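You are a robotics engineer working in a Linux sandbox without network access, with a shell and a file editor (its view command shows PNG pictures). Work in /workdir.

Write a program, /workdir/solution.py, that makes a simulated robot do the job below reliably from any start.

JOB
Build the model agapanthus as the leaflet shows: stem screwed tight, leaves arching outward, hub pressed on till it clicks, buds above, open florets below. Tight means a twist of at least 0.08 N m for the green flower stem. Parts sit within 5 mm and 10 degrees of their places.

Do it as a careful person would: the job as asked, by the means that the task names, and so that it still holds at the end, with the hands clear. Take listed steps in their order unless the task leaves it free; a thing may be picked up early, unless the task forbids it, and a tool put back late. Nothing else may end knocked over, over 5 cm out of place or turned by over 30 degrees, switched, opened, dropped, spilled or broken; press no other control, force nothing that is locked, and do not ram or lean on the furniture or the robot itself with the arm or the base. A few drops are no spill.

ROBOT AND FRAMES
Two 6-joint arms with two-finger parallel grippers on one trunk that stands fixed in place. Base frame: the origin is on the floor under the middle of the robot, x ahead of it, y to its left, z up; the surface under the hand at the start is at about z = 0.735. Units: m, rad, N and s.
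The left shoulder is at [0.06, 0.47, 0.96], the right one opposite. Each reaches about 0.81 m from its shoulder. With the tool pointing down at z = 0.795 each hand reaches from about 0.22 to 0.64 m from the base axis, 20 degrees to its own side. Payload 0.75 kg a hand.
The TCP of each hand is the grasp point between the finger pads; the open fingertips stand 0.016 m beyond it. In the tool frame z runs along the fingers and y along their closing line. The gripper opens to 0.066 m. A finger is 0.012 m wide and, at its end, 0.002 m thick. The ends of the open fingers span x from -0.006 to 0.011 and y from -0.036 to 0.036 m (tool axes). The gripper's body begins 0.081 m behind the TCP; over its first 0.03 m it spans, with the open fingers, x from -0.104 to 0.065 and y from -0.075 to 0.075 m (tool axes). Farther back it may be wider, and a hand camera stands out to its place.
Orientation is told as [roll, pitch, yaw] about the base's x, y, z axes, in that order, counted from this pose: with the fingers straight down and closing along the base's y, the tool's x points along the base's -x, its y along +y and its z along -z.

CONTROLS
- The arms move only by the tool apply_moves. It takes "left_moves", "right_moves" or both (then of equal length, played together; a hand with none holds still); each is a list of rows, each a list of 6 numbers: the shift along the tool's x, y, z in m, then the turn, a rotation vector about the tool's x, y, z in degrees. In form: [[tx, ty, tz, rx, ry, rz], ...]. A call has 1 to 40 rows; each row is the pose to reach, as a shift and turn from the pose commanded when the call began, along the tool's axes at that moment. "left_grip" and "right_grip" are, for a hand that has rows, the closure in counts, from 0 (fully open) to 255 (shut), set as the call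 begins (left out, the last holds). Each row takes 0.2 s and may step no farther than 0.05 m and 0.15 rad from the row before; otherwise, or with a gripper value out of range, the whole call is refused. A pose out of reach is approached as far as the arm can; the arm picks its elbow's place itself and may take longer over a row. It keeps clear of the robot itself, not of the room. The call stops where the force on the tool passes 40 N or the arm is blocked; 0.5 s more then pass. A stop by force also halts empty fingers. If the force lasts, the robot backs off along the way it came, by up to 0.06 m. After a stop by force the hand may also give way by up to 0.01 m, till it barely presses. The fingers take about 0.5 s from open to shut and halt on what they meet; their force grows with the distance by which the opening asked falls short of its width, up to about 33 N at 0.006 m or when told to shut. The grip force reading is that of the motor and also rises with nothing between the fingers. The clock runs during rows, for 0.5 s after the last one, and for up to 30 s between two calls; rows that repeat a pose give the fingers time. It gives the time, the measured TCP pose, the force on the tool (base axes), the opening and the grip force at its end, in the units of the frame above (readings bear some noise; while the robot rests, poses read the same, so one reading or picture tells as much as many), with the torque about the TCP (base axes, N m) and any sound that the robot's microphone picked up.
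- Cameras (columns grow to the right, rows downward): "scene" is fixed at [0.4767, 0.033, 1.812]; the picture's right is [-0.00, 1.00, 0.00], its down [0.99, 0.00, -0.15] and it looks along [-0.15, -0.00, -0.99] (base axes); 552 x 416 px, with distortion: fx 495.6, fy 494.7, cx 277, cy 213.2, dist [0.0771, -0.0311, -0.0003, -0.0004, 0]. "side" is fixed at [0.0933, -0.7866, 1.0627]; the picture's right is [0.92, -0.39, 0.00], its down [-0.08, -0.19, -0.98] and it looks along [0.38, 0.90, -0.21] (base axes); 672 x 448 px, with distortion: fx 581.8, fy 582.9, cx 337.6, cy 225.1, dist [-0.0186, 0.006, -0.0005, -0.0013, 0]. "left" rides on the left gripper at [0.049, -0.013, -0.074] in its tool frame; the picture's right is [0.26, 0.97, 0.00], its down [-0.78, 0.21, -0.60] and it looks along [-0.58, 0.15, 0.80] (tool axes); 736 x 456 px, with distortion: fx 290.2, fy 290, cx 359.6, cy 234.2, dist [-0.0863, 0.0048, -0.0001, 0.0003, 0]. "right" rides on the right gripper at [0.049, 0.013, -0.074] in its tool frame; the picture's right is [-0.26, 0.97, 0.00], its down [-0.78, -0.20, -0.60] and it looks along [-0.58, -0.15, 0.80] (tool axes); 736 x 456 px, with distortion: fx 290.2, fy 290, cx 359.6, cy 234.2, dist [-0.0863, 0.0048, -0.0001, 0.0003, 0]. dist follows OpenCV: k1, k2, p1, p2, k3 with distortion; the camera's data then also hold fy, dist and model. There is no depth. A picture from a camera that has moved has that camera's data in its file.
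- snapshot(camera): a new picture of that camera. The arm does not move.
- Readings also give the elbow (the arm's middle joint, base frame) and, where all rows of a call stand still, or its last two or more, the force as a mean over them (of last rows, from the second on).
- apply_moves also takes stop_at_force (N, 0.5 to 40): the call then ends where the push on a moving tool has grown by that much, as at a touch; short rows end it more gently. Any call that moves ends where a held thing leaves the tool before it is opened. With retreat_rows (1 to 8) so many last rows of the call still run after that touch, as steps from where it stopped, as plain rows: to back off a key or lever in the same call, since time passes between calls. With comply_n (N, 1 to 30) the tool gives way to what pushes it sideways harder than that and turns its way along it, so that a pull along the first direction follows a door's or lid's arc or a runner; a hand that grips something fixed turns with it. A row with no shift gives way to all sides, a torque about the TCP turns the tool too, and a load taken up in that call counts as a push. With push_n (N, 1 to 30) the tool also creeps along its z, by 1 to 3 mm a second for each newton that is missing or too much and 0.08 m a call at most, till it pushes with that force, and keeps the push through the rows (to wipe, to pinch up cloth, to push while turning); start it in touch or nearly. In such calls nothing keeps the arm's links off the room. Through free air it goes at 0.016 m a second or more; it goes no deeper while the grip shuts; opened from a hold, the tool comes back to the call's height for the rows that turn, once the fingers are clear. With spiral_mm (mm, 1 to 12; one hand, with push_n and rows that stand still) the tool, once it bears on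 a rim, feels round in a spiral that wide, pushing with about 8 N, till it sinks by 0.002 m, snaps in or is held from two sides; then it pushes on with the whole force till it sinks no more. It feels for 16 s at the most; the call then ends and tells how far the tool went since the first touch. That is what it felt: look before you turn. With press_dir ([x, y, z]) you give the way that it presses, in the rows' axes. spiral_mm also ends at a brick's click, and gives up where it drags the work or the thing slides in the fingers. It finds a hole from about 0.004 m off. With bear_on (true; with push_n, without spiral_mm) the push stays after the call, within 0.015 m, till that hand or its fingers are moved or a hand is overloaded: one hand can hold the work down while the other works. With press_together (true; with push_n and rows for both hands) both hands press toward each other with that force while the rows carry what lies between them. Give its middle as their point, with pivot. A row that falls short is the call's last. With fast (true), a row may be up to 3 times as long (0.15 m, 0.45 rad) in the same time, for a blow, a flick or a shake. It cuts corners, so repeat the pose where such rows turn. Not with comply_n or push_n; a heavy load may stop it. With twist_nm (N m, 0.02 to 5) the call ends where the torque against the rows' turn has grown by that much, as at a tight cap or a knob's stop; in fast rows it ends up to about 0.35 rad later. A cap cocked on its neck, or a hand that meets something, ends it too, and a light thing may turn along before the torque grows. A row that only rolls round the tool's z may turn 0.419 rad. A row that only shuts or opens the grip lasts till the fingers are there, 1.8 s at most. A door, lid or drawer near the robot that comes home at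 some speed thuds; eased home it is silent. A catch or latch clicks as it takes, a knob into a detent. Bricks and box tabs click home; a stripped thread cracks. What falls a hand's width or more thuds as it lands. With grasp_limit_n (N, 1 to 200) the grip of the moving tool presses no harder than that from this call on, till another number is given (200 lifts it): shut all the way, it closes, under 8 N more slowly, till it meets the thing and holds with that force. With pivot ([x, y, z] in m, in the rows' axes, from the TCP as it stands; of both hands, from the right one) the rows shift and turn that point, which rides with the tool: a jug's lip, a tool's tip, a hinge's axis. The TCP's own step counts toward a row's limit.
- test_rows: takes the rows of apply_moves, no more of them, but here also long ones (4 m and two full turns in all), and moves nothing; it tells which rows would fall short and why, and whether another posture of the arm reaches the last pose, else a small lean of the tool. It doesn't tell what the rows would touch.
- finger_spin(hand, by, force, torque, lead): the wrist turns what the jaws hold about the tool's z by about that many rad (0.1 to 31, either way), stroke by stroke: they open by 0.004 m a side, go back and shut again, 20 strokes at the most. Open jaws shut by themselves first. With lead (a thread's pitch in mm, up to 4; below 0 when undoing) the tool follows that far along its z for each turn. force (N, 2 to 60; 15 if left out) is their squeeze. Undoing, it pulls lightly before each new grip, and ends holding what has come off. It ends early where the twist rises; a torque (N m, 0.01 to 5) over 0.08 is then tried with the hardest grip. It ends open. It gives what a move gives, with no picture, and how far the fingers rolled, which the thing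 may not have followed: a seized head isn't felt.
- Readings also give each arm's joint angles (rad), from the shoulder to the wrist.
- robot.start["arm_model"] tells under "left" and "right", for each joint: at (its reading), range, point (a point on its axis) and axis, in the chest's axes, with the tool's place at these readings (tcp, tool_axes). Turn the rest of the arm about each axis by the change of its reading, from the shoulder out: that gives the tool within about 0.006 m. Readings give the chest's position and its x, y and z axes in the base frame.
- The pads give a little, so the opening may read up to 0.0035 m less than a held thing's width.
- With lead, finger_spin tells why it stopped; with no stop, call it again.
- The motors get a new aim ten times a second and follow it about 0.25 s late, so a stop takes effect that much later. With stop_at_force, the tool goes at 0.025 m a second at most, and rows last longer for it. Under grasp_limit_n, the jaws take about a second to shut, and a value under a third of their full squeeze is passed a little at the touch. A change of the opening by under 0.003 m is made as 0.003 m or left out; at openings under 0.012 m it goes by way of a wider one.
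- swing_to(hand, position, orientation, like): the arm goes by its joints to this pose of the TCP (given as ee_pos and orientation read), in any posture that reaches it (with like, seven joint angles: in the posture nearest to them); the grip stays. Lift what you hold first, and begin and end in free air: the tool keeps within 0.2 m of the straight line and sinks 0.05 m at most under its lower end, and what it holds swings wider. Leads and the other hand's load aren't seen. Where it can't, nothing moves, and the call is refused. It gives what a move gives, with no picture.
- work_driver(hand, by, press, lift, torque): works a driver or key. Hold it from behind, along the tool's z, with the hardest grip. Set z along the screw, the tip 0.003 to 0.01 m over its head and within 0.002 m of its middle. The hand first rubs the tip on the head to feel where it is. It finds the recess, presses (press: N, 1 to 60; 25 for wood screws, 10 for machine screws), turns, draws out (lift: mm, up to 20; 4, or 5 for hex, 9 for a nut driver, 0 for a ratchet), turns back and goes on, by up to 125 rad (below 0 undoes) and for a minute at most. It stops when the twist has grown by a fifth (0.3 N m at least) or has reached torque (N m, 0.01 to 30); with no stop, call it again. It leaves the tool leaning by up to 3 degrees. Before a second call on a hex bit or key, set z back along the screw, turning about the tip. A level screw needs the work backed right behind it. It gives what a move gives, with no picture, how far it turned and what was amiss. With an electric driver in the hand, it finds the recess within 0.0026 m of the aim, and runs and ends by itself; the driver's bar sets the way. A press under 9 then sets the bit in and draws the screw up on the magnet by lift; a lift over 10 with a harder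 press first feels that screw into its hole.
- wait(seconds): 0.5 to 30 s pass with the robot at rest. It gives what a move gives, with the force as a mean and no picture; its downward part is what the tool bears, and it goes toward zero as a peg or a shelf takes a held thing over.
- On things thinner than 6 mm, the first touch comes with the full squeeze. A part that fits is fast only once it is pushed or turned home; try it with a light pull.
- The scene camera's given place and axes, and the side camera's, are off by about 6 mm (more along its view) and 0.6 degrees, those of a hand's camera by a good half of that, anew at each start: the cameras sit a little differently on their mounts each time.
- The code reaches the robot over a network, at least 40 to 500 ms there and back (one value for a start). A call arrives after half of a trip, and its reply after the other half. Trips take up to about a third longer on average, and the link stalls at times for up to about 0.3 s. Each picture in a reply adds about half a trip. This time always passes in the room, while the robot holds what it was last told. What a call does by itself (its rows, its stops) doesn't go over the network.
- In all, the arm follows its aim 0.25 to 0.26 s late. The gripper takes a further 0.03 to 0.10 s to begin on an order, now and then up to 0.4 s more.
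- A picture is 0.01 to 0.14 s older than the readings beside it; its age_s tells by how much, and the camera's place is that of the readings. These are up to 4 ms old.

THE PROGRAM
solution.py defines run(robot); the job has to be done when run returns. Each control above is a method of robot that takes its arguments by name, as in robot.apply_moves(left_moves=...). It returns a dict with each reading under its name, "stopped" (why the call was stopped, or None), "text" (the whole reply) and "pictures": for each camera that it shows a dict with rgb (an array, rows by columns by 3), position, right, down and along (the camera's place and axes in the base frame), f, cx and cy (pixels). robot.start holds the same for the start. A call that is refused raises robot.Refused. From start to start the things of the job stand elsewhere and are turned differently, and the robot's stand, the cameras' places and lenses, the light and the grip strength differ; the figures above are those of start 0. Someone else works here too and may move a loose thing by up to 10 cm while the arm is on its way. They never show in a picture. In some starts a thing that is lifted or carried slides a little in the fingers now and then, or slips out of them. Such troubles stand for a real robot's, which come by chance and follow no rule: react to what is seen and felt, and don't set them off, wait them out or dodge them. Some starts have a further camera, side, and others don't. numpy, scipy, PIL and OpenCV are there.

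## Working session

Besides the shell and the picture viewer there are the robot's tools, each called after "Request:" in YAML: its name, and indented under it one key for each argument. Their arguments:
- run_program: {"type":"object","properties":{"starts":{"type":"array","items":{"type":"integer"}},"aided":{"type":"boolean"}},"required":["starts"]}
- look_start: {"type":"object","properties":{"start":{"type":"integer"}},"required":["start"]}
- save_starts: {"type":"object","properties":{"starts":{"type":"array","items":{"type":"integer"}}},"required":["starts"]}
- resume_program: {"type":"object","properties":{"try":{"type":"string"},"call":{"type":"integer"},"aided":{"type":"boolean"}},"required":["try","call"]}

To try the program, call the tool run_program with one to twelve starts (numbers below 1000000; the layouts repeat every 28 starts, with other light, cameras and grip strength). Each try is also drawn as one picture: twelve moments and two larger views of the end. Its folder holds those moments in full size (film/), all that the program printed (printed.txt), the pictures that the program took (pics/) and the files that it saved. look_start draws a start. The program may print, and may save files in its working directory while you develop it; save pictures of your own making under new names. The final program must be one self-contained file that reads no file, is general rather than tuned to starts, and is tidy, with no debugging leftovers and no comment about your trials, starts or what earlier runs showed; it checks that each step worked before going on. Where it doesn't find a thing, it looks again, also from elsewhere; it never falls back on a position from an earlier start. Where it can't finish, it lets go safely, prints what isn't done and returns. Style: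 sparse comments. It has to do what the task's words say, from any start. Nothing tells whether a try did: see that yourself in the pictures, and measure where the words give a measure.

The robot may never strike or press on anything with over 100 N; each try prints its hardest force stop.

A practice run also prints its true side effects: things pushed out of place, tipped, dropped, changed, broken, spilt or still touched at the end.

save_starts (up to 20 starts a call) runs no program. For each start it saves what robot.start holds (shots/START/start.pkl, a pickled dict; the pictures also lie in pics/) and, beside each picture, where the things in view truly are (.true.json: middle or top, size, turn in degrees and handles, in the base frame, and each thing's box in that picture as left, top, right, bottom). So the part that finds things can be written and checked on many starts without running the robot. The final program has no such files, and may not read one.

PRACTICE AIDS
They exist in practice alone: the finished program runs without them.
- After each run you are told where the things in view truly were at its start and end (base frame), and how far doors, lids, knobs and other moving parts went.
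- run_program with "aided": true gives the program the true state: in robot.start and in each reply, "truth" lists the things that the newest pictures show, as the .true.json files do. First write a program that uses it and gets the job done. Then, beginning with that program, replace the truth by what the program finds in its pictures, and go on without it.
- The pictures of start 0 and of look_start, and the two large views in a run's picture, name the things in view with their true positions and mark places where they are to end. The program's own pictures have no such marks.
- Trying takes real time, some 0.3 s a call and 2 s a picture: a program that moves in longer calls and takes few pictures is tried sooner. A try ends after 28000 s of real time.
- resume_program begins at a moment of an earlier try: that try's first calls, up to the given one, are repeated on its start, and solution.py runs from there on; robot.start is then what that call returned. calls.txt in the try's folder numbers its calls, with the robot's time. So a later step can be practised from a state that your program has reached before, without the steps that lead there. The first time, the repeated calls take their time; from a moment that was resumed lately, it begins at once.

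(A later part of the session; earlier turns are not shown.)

View /workdir/v/a.png

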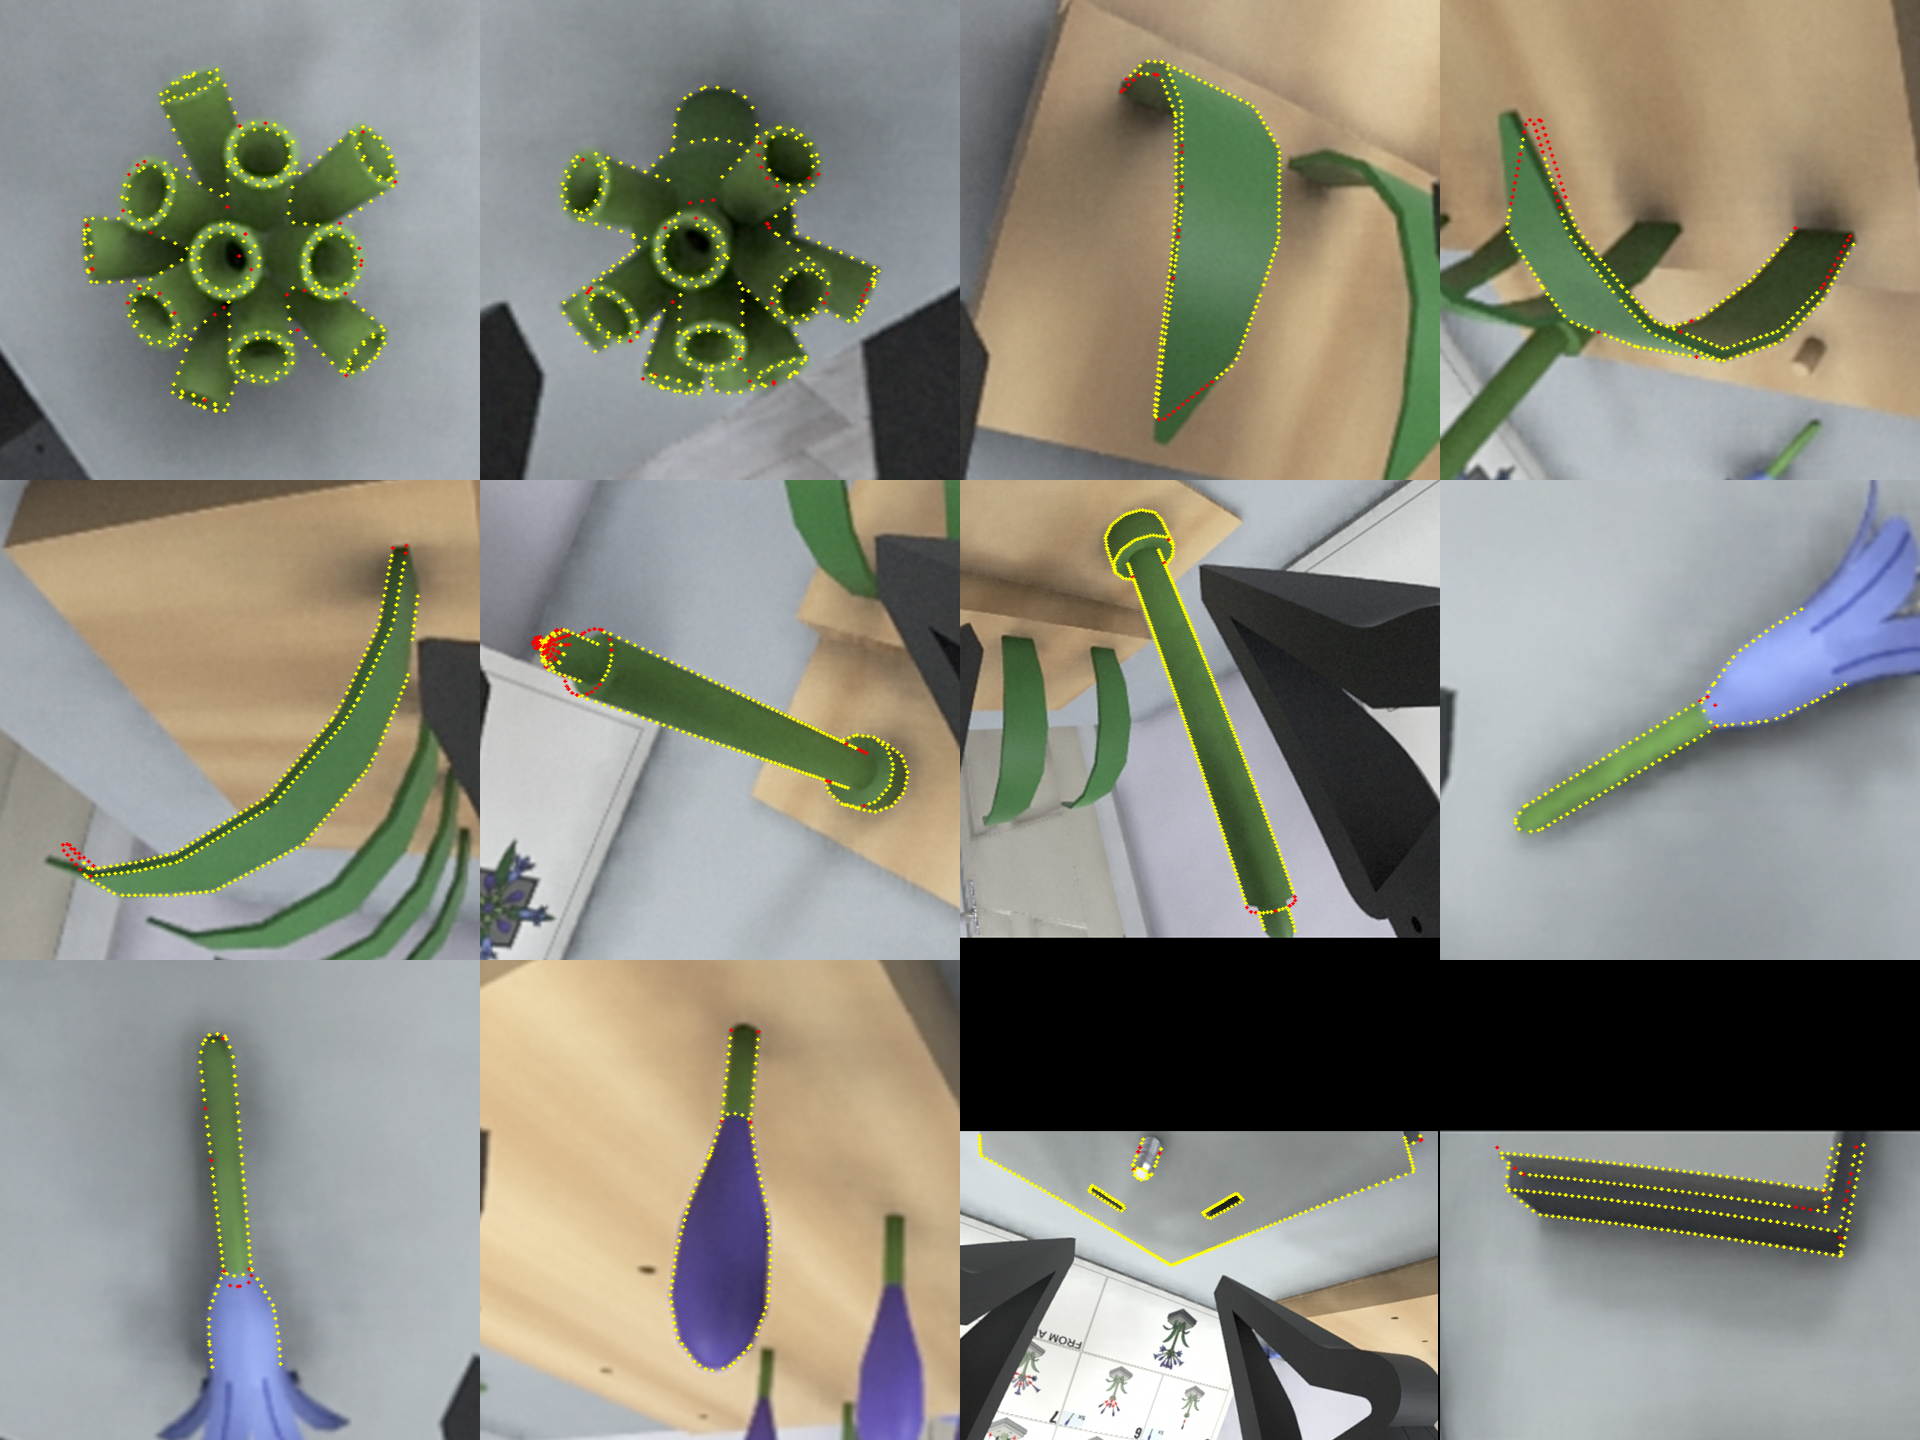

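```bash
cd /workdir; ls; wc -l src/*
```

```text
base.py
cal13.pkl
fitkin.py
kin.py
ld.py
mont.py
off.py
par_new.pkl
pics
probe_common.py
runs
sfm.py
shapes0.py
shots
solution.py
src
start0
t1.py
t2.py
t3.py
t4.py
t5.py
tab.py
v
  208 src/10_geom.py
   64 src/20_shapes.py
  219 src/30_views.py
  150 src/35_fit.py
  641 total
```

```bash
cd /workdir; cat src/10_geom.py src/20_shapes.py
```

```text
"""Builds the model agapanthus: stem, leaves, hub, buds and florets, in the leaflet's order."""
import itertools

import cv2
import numpy as np
from scipy import ndimage, sparse
from scipy.sparse.csgraph import connected_components
from scipy.spatial import ConvexHull, cKDTree
from scipy.spatial.transform import Rotation

norm = np.linalg.norm
EX, EY, EZ = np.eye(3)
TABLE = 0.735


# ---------------------------------------------------------------- geometry

def unit(v):
    v = np.asarray(v, float)
    return v / (norm(v, axis=-1, keepdims=True) + 1e-12)


def rot(v):
    return Rotation.from_rotvec(v).as_matrix()


def rotvec(R):
    return Rotation.from_matrix(R).as_rotvec()


def axis_rot(k, a):
    a = np.asarray(a, float)
    i, j = (k + 1) % 3, (k + 2) % 3
    R = np.zeros(a.shape + (3, 3))
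    R[..., k, k] = 1
    R[..., i, i] = R[..., j, j] = np.cos(a)
    R[..., j, i] = np.sin(a)
    R[..., i, j] = -R[..., j, i]
    return R


def pose(R=np.eye(3), p=(0, 0, 0)):
    R, p = np.asarray(R, float), np.asarray(p, float)
    T = np.zeros(np.broadcast_shapes(R.shape[:-2], p.shape[:-1]) + (4, 4))
    T[..., :3, :3], T[..., :3, 3], T[..., 3, 3] = R, p, 1
    return T


def shift(p):
    return pose(p=p)


def spin(a, k=2):
    return pose(axis_rot(k, a))


def flipped(M):
    return np.swapaxes(M, -1, -2)


def inv(T):
    R = flipped(T[..., :3, :3])
    return pose(R, -(R @ T[..., :3, 3:])[..., 0])


def carry(T, X):
    """Points X, given in the frame or frames T, in the frame that T is given in."""
    X = np.asarray(X, float)
    if X.ndim == 1:
        return T[..., :3, :3] @ X + T[..., :3, 3]
    return X @ flipped(T[..., :3, :3]) + T[..., None, :3, 3]


def nudged(T, twist):
    """T turned about its own origin and shifted, both along the outer axes."""
    return pose(rot(twist[..., :3]) @ T[:3, :3], T[:3, 3] + twist[..., 3:])


def twist_to(A, B):
    return np.concatenate([rotvec(B[..., :3, :3] @ flipped(A[..., :3, :3])), B[..., :3, 3] - A[..., :3, 3]], -1)


def skew(v):
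    S = np.zeros(v.shape[:-1] + (3, 3))
    S[..., 0, 1], S[..., 0, 2], S[..., 1, 2] = -v[..., 2], v[..., 1], -v[..., 0]
    return S - flipped(S)


def angle(a, b):
    return np.arccos(np.clip(np.sum(unit(a) * unit(b), -1), -1, 1))


def wrap(a, period=2 * np.pi):
    return (a + period / 2) % period - period / 2


def frame(z, x):
    z = unit(z)
    y = unit(np.cross(z, x))
    return np.stack([np.cross(y, z), y, np.broadcast_to(z, y.shape)], -1)


def heading(T):
    return np.arctan2(T[1, 0], T[0, 0])


def grid(*axes):
    return np.stack(np.meshgrid(*axes, indexing='ij'), -1).reshape(-1, len(axes))


# -------------------------------------------------------------- kinematics

HANDS = ('left', 'right')
SIDE = {'left': -1.0, 'right': 1.0}
OTHER = {'left': 'right', 'right': 'left'}
UPPER_ARM, CRANK, FOREARM, HAND = 0.30585, 0.19596, 0.3, 0.1998
Q_LOW = np.array([-3.054, -1.815, 0.035, -3.054, -1.832, -3.054])
Q_HIGH = np.array([3.054, 1.221, 3.106, 3.054, 2.199, 3.054])
DOWN = np.diag([-1.0, 1.0, -1.0])
FLANGE = np.array([[0, 0, 1.0], [0, 1, 0], [-1, 0, 0]])


def shoulder(hand):
    return np.array([0.06, -0.47 * SIDE[hand], 0.96])


def chain(hand, q):
    """Tool pose, elbow and wrist at the joint angles q."""
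    s = SIDE[hand]
    waist = axis_rot(2, s * q[..., 0])
    elbow = shoulder(hand) + UPPER_ARM * (waist @ axis_rot(1, q[..., 1] + CRANK))[..., 2]
    fore = waist @ axis_rot(1, q[..., 1] + q[..., 2] - np.pi / 2)
    wrist = elbow + FOREARM * fore[..., 0]
    R = fore @ axis_rot(0, s * q[..., 3]) @ axis_rot(1, q[..., 4]) @ axis_rot(0, s * q[..., 5]) @ FLANGE
    return pose(R, wrist + HAND * R[..., 2]), elbow, wrist


def fk(hand, q):
    return chain(hand, q)[0]


def ik(hand, T, bend=1.0):
    """Joint angles for the tool poses T with the wrist bent to the side `bend`, and the arm's stretch."""
    s = SIDE[hand]
    w = T[..., :3, 3] - HAND * T[..., :3, 2] - shoulder(hand)
    level, stretch = np.hypot(w[..., 0], w[..., 1]), norm(w, axis=-1)
    waist = np.arctan2(w[..., 1], w[..., 0])
    lift = np.arccos(np.clip((UPPER_ARM ** 2 + stretch ** 2 - FOREARM ** 2) / (2 * UPPER_ARM * stretch), -1, 1))
    fold = np.arccos(np.clip((stretch ** 2 - UPPER_ARM ** 2 - FOREARM ** 2) / (2 * UPPER_ARM * FOREARM), -1, 1))
    q1, q2 = np.arctan2(level, w[..., 2]) - lift - CRANK, fold + CRANK
    M = flipped(axis_rot(2, waist) @ axis_rot(1, q1 + q2 - np.pi / 2)) @ T[..., :3, :3] @ FLANGE.T
    q3 = np.arctan2(bend * M[..., 1, 0], -bend * M[..., 2, 0])
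    q4 = bend * np.arccos(np.clip(M[..., 0, 0], -1, 1))
    q5 = np.arctan2(bend * M[..., 0, 1], bend * M[..., 0, 2])
    return np.stack([s * waist, q1, q2, s * q3, q4, s * q5], -1), stretch


def jacobian(hand, q):
    return twist_to(fk(hand, q), fk(hand, q + 1e-5 * np.eye(6))).T / 1e-5


def read_joints(reply, hand):
    """The coarse joint readings, sharpened by the finer reading of the tool's pose."""
    q = np.array(reply[hand + '_joint angles'])[[0, 1, 3, 4, 5, 6]]
    T = pose(Rotation.from_euler('xyz', reply[hand + '_orientation']).as_matrix() @ DOWN, reply[hand + '_ee_pos'])
    w = np.repeat([0.7, 5.0], 3)
    J = jacobian(hand, q) * w[:, None]
    return q + np.linalg.solve(J.T @ J + np.eye(6), J.T @ (w * twist_to(fk(hand, q), T)))


def given_pose(picture):
    axes = np.array([picture['right'], picture['down'], picture['along']], float).T
    return pose(Rotation.from_matrix(axes).as_matrix(), picture['position'])


class Calibration:
    """How an arm differs from its readings: joint zeros, the seat of its base and that of its camera."""
    SPREAD = np.r_[0.015, 0.01, 0.01, 0.06, 0.03, 0.08, [0.002] * 3, [0.004] * 3, [0.008] * 3, [0.004] * 3]

    def __init__(self, hand, mount):
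        self.hand, self.given_mount = hand, mount
        self.set(np.zeros(18))

    def set(self, errors):
        self.errors = errors
        self.zeros = errors[:6]
        seat = shift(shoulder(self.hand))
        self.base = nudged(seat, errors[6:12]) @ inv(seat)
        self.mount = nudged(self.given_mount, errors[12:])

    def tool(self, q):
        return self.base @ fk(self.hand, q + self.zeros)

    def camera(self, q):
        return self.tool(q) @ self.mount

    def joints(self, T, bend=1.0):
        q, stretch = ik(self.hand, inv(self.base) @ T, bend)
        return wrap(q - self.zeros), stretch

    def camera_slopes(self, qs):
        errors, T = self.errors, self.camera(qs)
        slopes = []
        for step in 1e-5 * np.eye(18):
            self.set(errors + step)
            slopes.append(twist_to(T, self.camera(qs)) / 1e-5)
        self.set(errors)
        return np.stack(slopes, -1)


# ------------------------------------------------------------------ shapes

def loft(rings, tone):
    """A closed body through a row of equal polygons. Bodies without a tone only hide what is behind them."""
    rings = np.asarray(rings, float)
    m, k = rings.shape[:2]
    a = (np.arange(m - 1)[:, None] * k + np.arange(k)).ravel()
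    b = a - a % k + (a + 1) % k
    fan = np.c_[np.zeros(k - 2, int), np.arange(1, k - 1), np.arange(2, k)]
    faces = np.r_[np.c_[a, b, b + k], np.c_[a, b + k, a + k], fan[:, ::-1], fan + (m - 1) * k]
    corners = rings.reshape(-1, 3)
    if np.linalg.det(corners[faces]).sum() < 0:
        faces = faces[:, ::-1]
    return corners, faces, tone


def lathe(profile, tone, T=np.eye(4), sides=12):
    """A turned body from (radius, height) pairs in mm."""
    circle = axis_rot(2, np.arange(sides) * 2 * np.pi / sides)[..., 0] * (1 + 1.65 / sides ** 2)
    return loft([carry(T, (r * circle + z * EZ) / 1000) for r, z in profile], tone)


def oblong(x0, x1, y0, y1, z):
    return np.array([[x0, y0, z], [x1, y0, z], [x1, y1, z], [x0, y1, z]]) / 1000


def block(x0, x1, y0, y1, z0, z1, tone=None, T=np.eye(4)):
    return loft([carry(T, oblong(x0, x1, y0, y1, z)) for z in (z0, z1)], tone)


def strap(spine):
    """A leaf from rows of (outward, height, width, thickness) in mm."""
    spine = np.array(spine) / 1000
    middle = np.c_[spine[:, 0], 0 * spine[:, 0], spine[:, 1]]
    along = unit(np.diff(middle, axis=0))
    face = np.cross(EY, unit(np.r_[along[:1], along] + np.r_[along, along[-1:]]))
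    corners = [middle + a * face * spine[:, 3:] / 2 + b * EY * spine[:, 2:3] / 2
               for a, b in ((-1, -1), (1, -1), (1, 1), (-1, 1))]
    return loft(np.stack(corners, 1), 'green')


class Mesh:
    def __init__(self, *bodies):
        self.bodies = bodies
        self.triangles = np.concatenate([corners[faces] for corners, faces, _ in bodies])
        points = self.triangles.reshape(-1, 3)
        self.middle = (points.min(0) + points.max(0)) / 2
        self.radius = norm(points - self.middle, axis=1).max()
        ends, normals, tones = [np.zeros((0, 2, 3))], [np.zeros((0, 2, 3))], []
        for corners, faces, tone in bodies:
            if tone is None:
                continue
            a, b, c = corners[faces].transpose(1, 0, 2)
            edges = np.sort(faces[:, [[0, 1], [1, 2], [2, 0]]].reshape(-1, 2), 1)
            twins = np.lexsort(edges.T).reshape(-1, 2)
            sides = unit(np.cross(b - a, c - a) * 1e6)[twins // 3]
            bent = angle(sides[:, 0], sides[:, 1]) > 0.02
            ends.append(corners[edges[twins[bent, 0]]])
            normals.append(sides[bent])
            tones += [tone] * bent.sum()
        self.ends, self.normals, self.tones = np.concatenate(ends), np.concatenate(normals), np.array(tones)
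        self.sharp = angle(self.normals[:, 0], self.normals[:, 1]) > 1.0
```

```bash
cd /workdir; cat src/30_views.py src/35_fit.py
```

```text
# ------------------------------------------------- pictures and calibration

class Station:
    """Where a camera stood: its expected pose and the small deviation that pictures have shown."""

    def __init__(self, spread, expected=None, calibration=None, q=None):
        self.spread = np.repeat(spread, 3)
        self.expected, self.calibration, self.q = expected, calibration, q
        self.deviation = np.zeros(6)
        self.refresh()

    def refresh(self):
        if self.calibration is not None:
            self.expected = self.calibration.camera(self.q)
        self.T = nudged(self.expected, self.deviation)

    @property
    def tool(self):
        return self.T @ inv(self.calibration.mount)


def ramp(x, low, high):
    return np.clip((x - low) / (high - low), 0, 1)


def tint(rgb, name):
    """How well colours fit a kind of material, from 0 to 1."""
    r, g, b = (rgb[..., k].astype(np.float32) for k in range(3))
    if name == 'green':
        return ramp((g - r) / (g + 12), 0.03, 0.16) * ramp((g - b) / (g + 12), 0.1, 0.3)
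    if name == 'blue':
        return ramp((b - g) / (b + 12), 0.1, 0.24) * ramp((b - r) / (b + 12), 0.06, 0.2)
    if name == 'wood':
        return ramp((r - b) / (r + 12), 0.22, 0.36) * ramp((r - g) / (r + 12), 0.0, 0.08)
    high, low = np.maximum(np.maximum(r, g), b), np.minimum(np.minimum(r, g), b)
    grey = ramp((high - low) / (high + 25), 0.36, 0.24)
    return grey * ramp(high, 110, 60) if name == 'black' else grey


class View:
    def __init__(self, picture, name, stations, openings):
        self.name, self.stations, self.openings = name, stations, openings
        self.station = stations[name]
        self.rgb = np.ascontiguousarray(picture['rgb'], np.uint8)
        self.focal = np.array([picture['f'], picture.get('fy', picture['f'])], float)
        self.centre = np.array([picture['cx'], picture['cy']], float)
        self.dist = np.array(picture.get('dist', np.zeros(5)), float)
        self.size = np.array(self.rgb.shape[1::-1])
        self.limit = 1.03 * norm(self.normalised(grid((0, 1), (0, 1)) * self.size), axis=1).max()
        self.free = np.ones(self.rgb.shape[:2], np.uint8)
        self.maps = {}

    @property
    def T(self):
        return self.station.T

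    def normalised(self, uv):
        K = np.array([[self.focal[0], 0, self.centre[0]], [0, self.focal[1], self.centre[1]], [0, 0, 1]])
        uv = np.asarray(uv, float).reshape(-1, 1, 2)
        return cv2.undistortPointsIter(uv, K, self.dist, None, None, (3, 30, 1e-6))[:, 0]

    def rays(self, uv):
        xy = self.normalised(uv)
        return unit(np.c_[xy, np.ones(len(xy))]) @ self.T[:3, :3].T

    def pixels(self, local):
        xy = local[..., :2] / np.maximum(local[..., 2:], 1e-3)
        r2 = np.minimum((xy * xy).sum(-1, keepdims=True), self.limit ** 2)
        k1, k2, p1, p2, k3 = self.dist
        slant = np.array([p2, p1])
        gain = 1 + r2 * (k1 + r2 * (k2 + r2 * k3)) + 2 * np.clip(xy, -2, 2) @ slant[:, None]
        return (xy * gain + r2 * slant) * self.focal + self.centre

    def project(self, X):
        return self.pixels((X - self.T[:3, 3]) @ self.T[:3, :3])

    def map(self, name):
        if name not in self.maps:
            self.maps[name] = (255 * tint(cv2.GaussianBlur(self.rgb, (3, 3), 0.6), name)).astype(np.uint8)
        return self.maps[name]

    def at(self, image, uv):
        """Values of an image at the pixels uv; 0 outside."""
        ij = np.rint(np.clip(uv, -1, self.size)).astype(int)
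        inside = ((ij >= 0) & (ij < self.size)).all(-1)
        ij *= inside[..., None]
        return image[ij[..., 1], ij[..., 0]] * inside


class Rig:
    """The calibrations of both arms, and how well they are known."""

    def __init__(self, mounts):
        self.arms = {hand: Calibration(hand, mounts[hand]) for hand in HANDS}
        self.mean = np.zeros(36)
        self.certainty = np.diag(np.tile(Calibration.SPREAD, 2) ** -2.0)

    def step(self, stations, H, g, learn):
        """One Gauss-Newton step for normal equations over the stations' twists and further unknowns."""
        n = 6 * len(stations)
        G = np.c_[np.zeros((len(g), 36 * learn)), np.eye(len(g))]
        for k, hand in enumerate(HANDS if learn else ()):
            own = [i for i, s in enumerate(stations) if s.calibration is self.arms[hand]]
            if own:
                for i, slopes in zip(own, self.arms[hand].camera_slopes(np.array([stations[i].q for i in own]))):
                    G[6 * i:6 * i + 6, 18 * k:18 * k + 18] = slopes
        H, g = G.T @ H @ G, G.T @ g
        at = 36 * learn + np.arange(n)
        weights = np.concatenate([s.spread for s in stations]) ** -2.0
        H[at, at] += weights
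        g[at] += weights * np.concatenate([s.deviation for s in stations])
        errors = np.concatenate([self.arms[hand].errors for hand in HANDS])
        if learn:
            H[:36, :36] += self.certainty
            g[:36] += self.certainty @ (errors - self.mean)
        self.covariance = np.linalg.inv(H)
        change = -self.covariance @ g
        if learn:
            for hand, new in zip(HANDS, (errors + change[:36]).reshape(2, 18)):
                self.arms[hand].set(new)
        for station, more in zip(stations, change[at].reshape(-1, 6)):
            station.deviation = station.deviation + more
            station.refresh()
        return G @ change

    def keep(self):
        self.mean = np.concatenate([self.arms[hand].errors for hand in HANDS])
        self.certainty = np.linalg.inv(self.covariance[:36, :36])


class Landmarks:
    """Features matched between pictures of the room; adjusting to them calibrates the arms."""

    def __init__(self, views):
        self.views = views
        sift = cv2.SIFT_create(nfeatures=1500, contrastThreshold=0.015, enable_precise_upscale=True)
        spots, marks = [], []
        for view in views:
            grey = cv2.cvtColor(view.rgb, cv2.COLOR_RGB2GRAY)
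            keys, mark = sift.detectAndCompute(grey, cv2.erode(view.free, np.ones((11, 11))))
            small = [i for i, key in enumerate(keys) if key.size < 12]
            spots.append(view.normalised([keys[i].pt for i in small]) if small else np.zeros((0, 2)))
            marks.append(np.sqrt(mark[small] / mark[small].sum(1, keepdims=True)) if small else np.zeros((0, 128)))
        first = np.cumsum([0] + [len(s) for s in spots])
        self.xy = np.concatenate(spots)
        self.view = np.repeat(np.arange(len(views)), np.diff(first))
        pairs, planar = [np.zeros((0, 2), int)], [np.zeros(0, bool)]
        for i, j in itertools.combinations(range(len(views)), 2):
            if min(len(marks[i]), len(marks[j])) < 10:
                continue
            like = marks[i] @ marks[j].T
            best, top = like.argmax(1), np.partition(like, -2, axis=1)[:, -2:]
            a = np.nonzero((like.argmax(0)[best] == np.arange(len(best))) & (1 - top[:, 1] < 0.7 * (1 - top[:, 0])))[0]
            flat = np.zeros(len(a), bool)
            if len(a) >= 12:
                inliers = cv2.findHomography(spots[i][a], spots[j][best[a]], cv2.RANSAC, 0.004)[1]
                if inliers is not None and inliers.sum() >= 11:
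                    flat = inliers[:, 0] > 0
            pairs.append(np.c_[first[i] + a, first[j] + best[a]])
            planar.append(flat)
        self.pairs, self.planar = np.concatenate(pairs), np.concatenate(planar)

    def tracks(self, pairs, tolerance):
        """Chains matches that fit the present poses; returns their features, point numbers and points."""
        T = np.array([view.T for view in self.views])[self.view]
        eye, ray = T[:, :3, 3], unit(np.einsum('nij,nj->ni', T[:, :3, :3], np.c_[self.xy, np.ones(len(T))]))
        a, b = pairs.T
        a, b = pairs[np.abs(np.sum(np.cross(ray[a], ray[b]) * unit(eye[a] - eye[b]), 1)) < tolerance].T
        label = connected_components(sparse.coo_matrix((np.ones(len(a)), (a, b)), (len(T), len(T))), False)[1]
        seen = np.unique(np.r_[a, b])
        for slack in (8, 3, 1.5, 1.5):
            point = np.unique(label[seen], return_inverse=True)[1]
            across = np.eye(3) - ray[seen, :, None] * ray[seen, None, :]
            A, c = np.zeros((len(seen), 3, 3)) + 1e-9 * np.eye(3), np.zeros((len(seen), 3, 1))
            np.add.at(A, point, across)
            np.add.at(c, point, across @ eye[seen, :, None])
            X = np.linalg.solve(A, c)[..., 0]
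            good = (np.linalg.eigvalsh(A)[point, 0] > 0.02) & (np.bincount(point)[point] >= 3)
            good &= angle(X[point] - eye[seen], ray[seen]) < slack * tolerance
            seen, point = seen[good], point[good]
        kept, point = np.unique(point, return_inverse=True)
        return seen, point, X[kept]

    def adjust(self, rig):
        """Bundle adjustment; returns how many features fit in each view."""
        n, fitting = len(self.views), np.zeros(len(self.views), int)
        stations = [view.station for view in self.views]
        for pairs, tolerance, scales in ((self.pairs[self.planar], 0.3, (40, 20, 10, 5, 3, 2, 1, 1)),
                                         (self.pairs, 0.02, (3, 2, 1, 0.7)), (self.pairs, 0.006, (1, 0.6, 0.5, 0.5))):
            seen, point, X = self.tracks(pairs, tolerance)
            if len(X) < 20:
                break
            view = self.view[seen]
            focal = np.array([v.focal[0] for v in self.views])[view, None]
            for scale in scales:
                T = np.array([s.T for s in stations])[view]
                arm = X[point] - T[:, :3, 3]
                local = np.einsum('nji,nj->ni', T[:, :3, :3], arm)
                depth = np.maximum(local[:, 2:], 0.03)
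                miss = (local[:, :2] / depth - self.xy[seen]) * focal
                B = np.concatenate([np.broadcast_to(np.eye(2), (len(T), 2, 2)), -(local[:, :2] / depth)[..., None]], 2)
                weight = 2.5 / np.hypot(1, norm(miss, axis=1) / scale)[:, None, None]
                B = (focal / depth)[..., None] * B @ flipped(T[:, :3, :3]) * weight
                A, r = np.concatenate([B @ skew(arm), -B], 2), miss[..., None] * weight
                U, V = np.zeros((n, n, 6, 6)), np.zeros((len(X), 3, 3)) + 100 * np.eye(3)
                W, ga, gb = np.zeros((len(X), n, 6, 3)), np.zeros((n, 6, 1)), np.zeros((len(X), 3, 1))
                for total, where, part in ((U, (view, view), flipped(A) @ A), (V, point, flipped(B) @ B),
                                           (W, (point, view), flipped(A) @ B), (ga, view, flipped(A) @ r),
                                           (gb, point, flipped(B) @ r)):
                    np.add.at(total, where, part)
                W, V = W.reshape(len(X), 6 * n, 3), np.linalg.inv(V)
                H = U.transpose(0, 2, 1, 3).reshape(6 * n, 6 * n) - np.tensordot(W @ V, W, ((0, 2), (0, 2)))
                change = rig.step(stations, H, ga.ravel() - (W @ V @ gb).sum(0)[:, 0], True)
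                X = X - (V @ (gb + flipped(W) @ change[:, None]))[..., 0]
            fitting = np.bincount(view[norm(miss, axis=1) < 1], minlength=n)
            self.points = X
        return fitting


# ------------------------------------------------- fitting shapes to edges

def hidden(eye, X, blockers):
    """Which points X lie behind one of the (mesh, pose) pairs as seen from the eye."""
    covered = np.zeros(len(X), bool)
    for mesh, T in blockers:
        rays, origin = (X - eye) @ T[:3, :3], carry(inv(T), eye)
        middle, length = mesh.middle - origin, norm(rays, axis=1)
        nearest = rays * np.clip(rays @ middle / length ** 2, 0, 1)[:, None]
        test = np.nonzero(~covered & (norm(nearest - middle, axis=1) < mesh.radius))[0]
        if not len(test):
            continue
        corners = mesh.triangles - origin
        planes = np.cross(corners, np.roll(corners, -1, 1))
        volume = np.sum(planes[:, 0] * corners[:, 2], 1)
        planes, volume = planes[volume < 0].astype(np.float32), volume[volume < 0].astype(np.float32)
        short = (rays[test] * (1 - 0.001 / length[test, None])).astype(np.float32)
        a, b, c = (short @ planes[:, k].T for k in range(3))
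        covered[test] = ((a <= 0) & (b <= 0) & (c <= 0) & (a + b + c < volume)).any(1)
    return covered


class Outline:
    """Samples on the edges of a thing that a view should show, and the edges found across them."""

    def __init__(self, thing, view, blockers, reach, creases):
        self.thing, self.view = thing, view
        mesh, T = thing.mesh, thing.seen_in(view)
        eye = carry(inv(T), view.T[:3, 3])
        facing = np.sum(mesh.normals * (eye - mesh.ends[:, :1]), 2) > 0
        rim = facing[:, 0] != facing[:, 1]
        edge = np.nonzero(rim | (mesh.sharp & facing[:, 0] & creases))[0]
        length = angle(mesh.ends[edge, 0] - eye, mesh.ends[edge, 1] - eye) * view.focal[0] + 1e-9
        total = np.cumsum(length)
        marks = np.arange(0.5, length.sum(), max(2.5, length.sum() / 700))
        k = np.searchsorted(total, marks)
        edge, share = edge[k], ((total[k] - marks) / length[k])[:, None]
        X = mesh.ends[edge, 0] * share + mesh.ends[edge, 1] * (1 - share)
        along = unit(mesh.ends[edge, 1] - mesh.ends[edge, 0])
        out = unit(np.cross(along, X - eye))
        out *= np.where(np.sum(out * mesh.normals[edge].sum(1), 1) < 0, -1, 1)[:, None]
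        uv = view.project(carry(T, X))
        across = unit(view.project(carry(T, X + 1e-4 * along)) - uv)[:, ::-1] * [1, -1]
        across *= np.where(np.sum(across * (view.project(carry(T, X + 1e-4 * out)) - uv), 1) < 0, -1, 1)[:, None]
        keep = np.nonzero(((uv > 4) & (uv < view.size - 5)).all(1))[0]
        keep = keep[~hidden(view.T[:3, 3], carry(T, (X + 1.5e-4 * out)[keep]), blockers)]
        self.X, self.uv, self.across = X[keep], uv[keep], across[keep]
        self.tones, self.rim = mesh.tones[edge[keep]], rim[edge[keep]]
        beside = self.X + 2.0 * out[keep] * norm(self.X - eye, axis=1, keepdims=True) / view.focal[0]
        self.border = self.rim & ~hidden(view.T[:3, 3], carry(T, eye + 4 * (beside - eye)), [(mesh, T)])
        self.weight = self.offset = self.strength = self.filled = np.zeros(len(keep))
        if len(keep) >= 4:
            self.search(reach)

    def search(self, reach):
        steps = np.arange(-reach - 3, reach + 4)
        line = self.uv[:, None] + steps[:, None] * self.across[:, None]
        aside = 0.8 * self.across[:, None, ::-1] * [1, -1]
        image = self.view.rgb.astype(np.float32)
        colour = sum(cv2.remap(image, (line + k * aside).astype(np.float32), None, cv2.INTER_CUBIC,
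                               borderMode=cv2.BORDER_REPLICATE) for k in (-1, 0, 1)) / 3
        change = colour[:, 2:] - colour[:, :-2]
        slope = norm(change, axis=2)
        before, here, after = slope[:, 1:-3], slope[:, 2:-2], slope[:, 3:-1]
        peak = (here > before) & (here >= after)
        place = steps[3:-3] + np.where(peak, 0.5 * (before - after) / np.minimum(before - 2 * here + after, -1e-6), 0)
        like = np.zeros(colour.shape[:2])
        for tone in set(self.tones):
            like[self.tones == tone] = 1.0 if tone == 'hole' else tint(colour[self.tones == tone], tone)
        inner, outer = np.maximum(like[:, 1:-5], like[:, 2:-4]), np.minimum(like[:, 5:-1], like[:, 6:])
        vivid = (self.border & np.isin(self.tones, ('green', 'blue', 'wood', 'black')))[:, None]
        contrast = here / (0.12 * colour[:, 3:-3].mean(2) + 7)
        score = peak * ramp(contrast, 0.3, 2.0) ** 0.7 * inner * (1 - 0.7 * vivid * outer)
        dark = np.isin(self.tones, ('hole', 'black')) & self.rim
        score[dark] *= change[dark, 2:-2].sum(2) > 0
        shifts = grid(*[np.arange(-reach, reach + 1)] * 2) if reach > 3 else np.zeros((1, 2))
        shifts = shifts[norm(shifts, axis=1) <= reach]
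        soft = ndimage.grey_dilation(score, structure=np.array([[-0.3, 0, -0.3]]))
        sure = np.where(self.border | dark, 1.0, 0.4)
        rows = np.arange(len(score))
        votes = sure @ soft[rows[:, None], np.rint(self.across @ shifts.T).astype(int) + reach]
        common = self.across @ shifts[np.argmax(votes * (1 - 0.15 * norm(shifts, axis=1) / reach))]
        best = np.argmax(score / (1 + ((place - common[:, None]) / (0.8 + 0.25 * reach)) ** 2), 1)
        self.offset, self.strength = place[rows, best], score[rows, best]
        self.weight = self.strength * sure
        self.filled = inner[:, reach]

    def misses(self):
        X = carry(self.thing.seen_in(self.view), self.X)
        return X, np.sum((self.view.project(X) - self.uv) * self.across, 1) - self.offset

    def tally(self):
        """How many samples of the outer contour lie on an edge, and how many there are."""
        counted = self.border | (self.tones == 'hole') & self.rim
        return np.sum(counted & (self.strength > 0.12) & (np.abs(self.misses()[1]) < 1.3)), counted.sum()


def fit(rig, spreads, views, others, reaches=(10, 5, 3, 2), learn=False):
    """Moves things, and slightly the cameras, till their outlines lie on the pictures' edges.

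    `spreads` maps each thing to how far it may be from its present pose. Returns each thing's outlines.
    """
    things = list(spreads)
    holders = [thing.holder for thing in things if thing.holder]
    stations = list(dict.fromkeys(view.stations[name] for view in views for name in [view.name] + holders))
    column = {item: 6 * k + np.arange(6) for k, item in enumerate(stations + things)}
    before = {thing: thing.T for thing in things}
    for reach in reaches:
        outlines = []
        for view in views:
            blockers = [(t.mesh, t.seen_in(view)) for t in dict.fromkeys(things + list(others))] + arm_meshes(view)
            outlines += [Outline(thing, view, blockers, reach, reach <= 3) for thing in things]
        for scale in (0.6, 0.35, 0.25):
            H, g = np.zeros((6 * len(column),) * 2), np.zeros(6 * len(column))
            for line in outlines:
                view, thing = line.view, line.thing
                X, miss = line.misses()
                uv = view.project(X)
                pull = np.stack([np.sum((view.project(X + 1e-5 * e) - uv) * line.across, 1) for e in np.eye(3)], 1) / 1e-5

                def about(T, R=np.eye(3)):
                    return np.c_[np.cross(X - T[:3, 3], pull) @ R, pull @ R]

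                J, at = [-about(view.T), about(thing.seen_in(view))], [column[view.station], column[thing]]
                if thing.holder:
                    hand = view.stations[thing.holder]
                    J[1:] = about(thing.seen_in(view), hand.tool[:3, :3]), about(hand.T)
                    at.append(column[hand])
                J, at = np.concatenate(J, 1), np.concatenate(at)
                weight = line.weight / (1 + (miss / (0.2 + scale * reach)) ** 2) ** 1.5
                np.add.at(H, np.ix_(at, at), J.T @ (J * weight[:, None]))
                np.add.at(g, at, J.T @ (miss * weight))
            for thing in things:
                at, weight = column[thing], np.asarray(spreads[thing], float) ** -2
                H[at, at] += weight
                g[at] += weight * twist_to(before[thing], thing.T)
                if thing.kind.round:
                    H[np.ix_(at[:3], at[:3])] += 1e6 * np.outer(thing.T[:3, 2], thing.T[:3, 2])
            change = rig.step(stations, H, g, learn)
            for thing in things:
                thing.T = nudged(thing.T, change[column[thing]])
                thing.doubt = rig.covariance[np.ix_(*[column[thing] + 36 * learn] * 2)]
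    return {thing: [line for line in outlines if line.thing is thing] for thing in things}


def agreement(outlines):
    found, expected = np.sum([line.tally() for line in outlines], 0)
    return found / (expected + 6)
```

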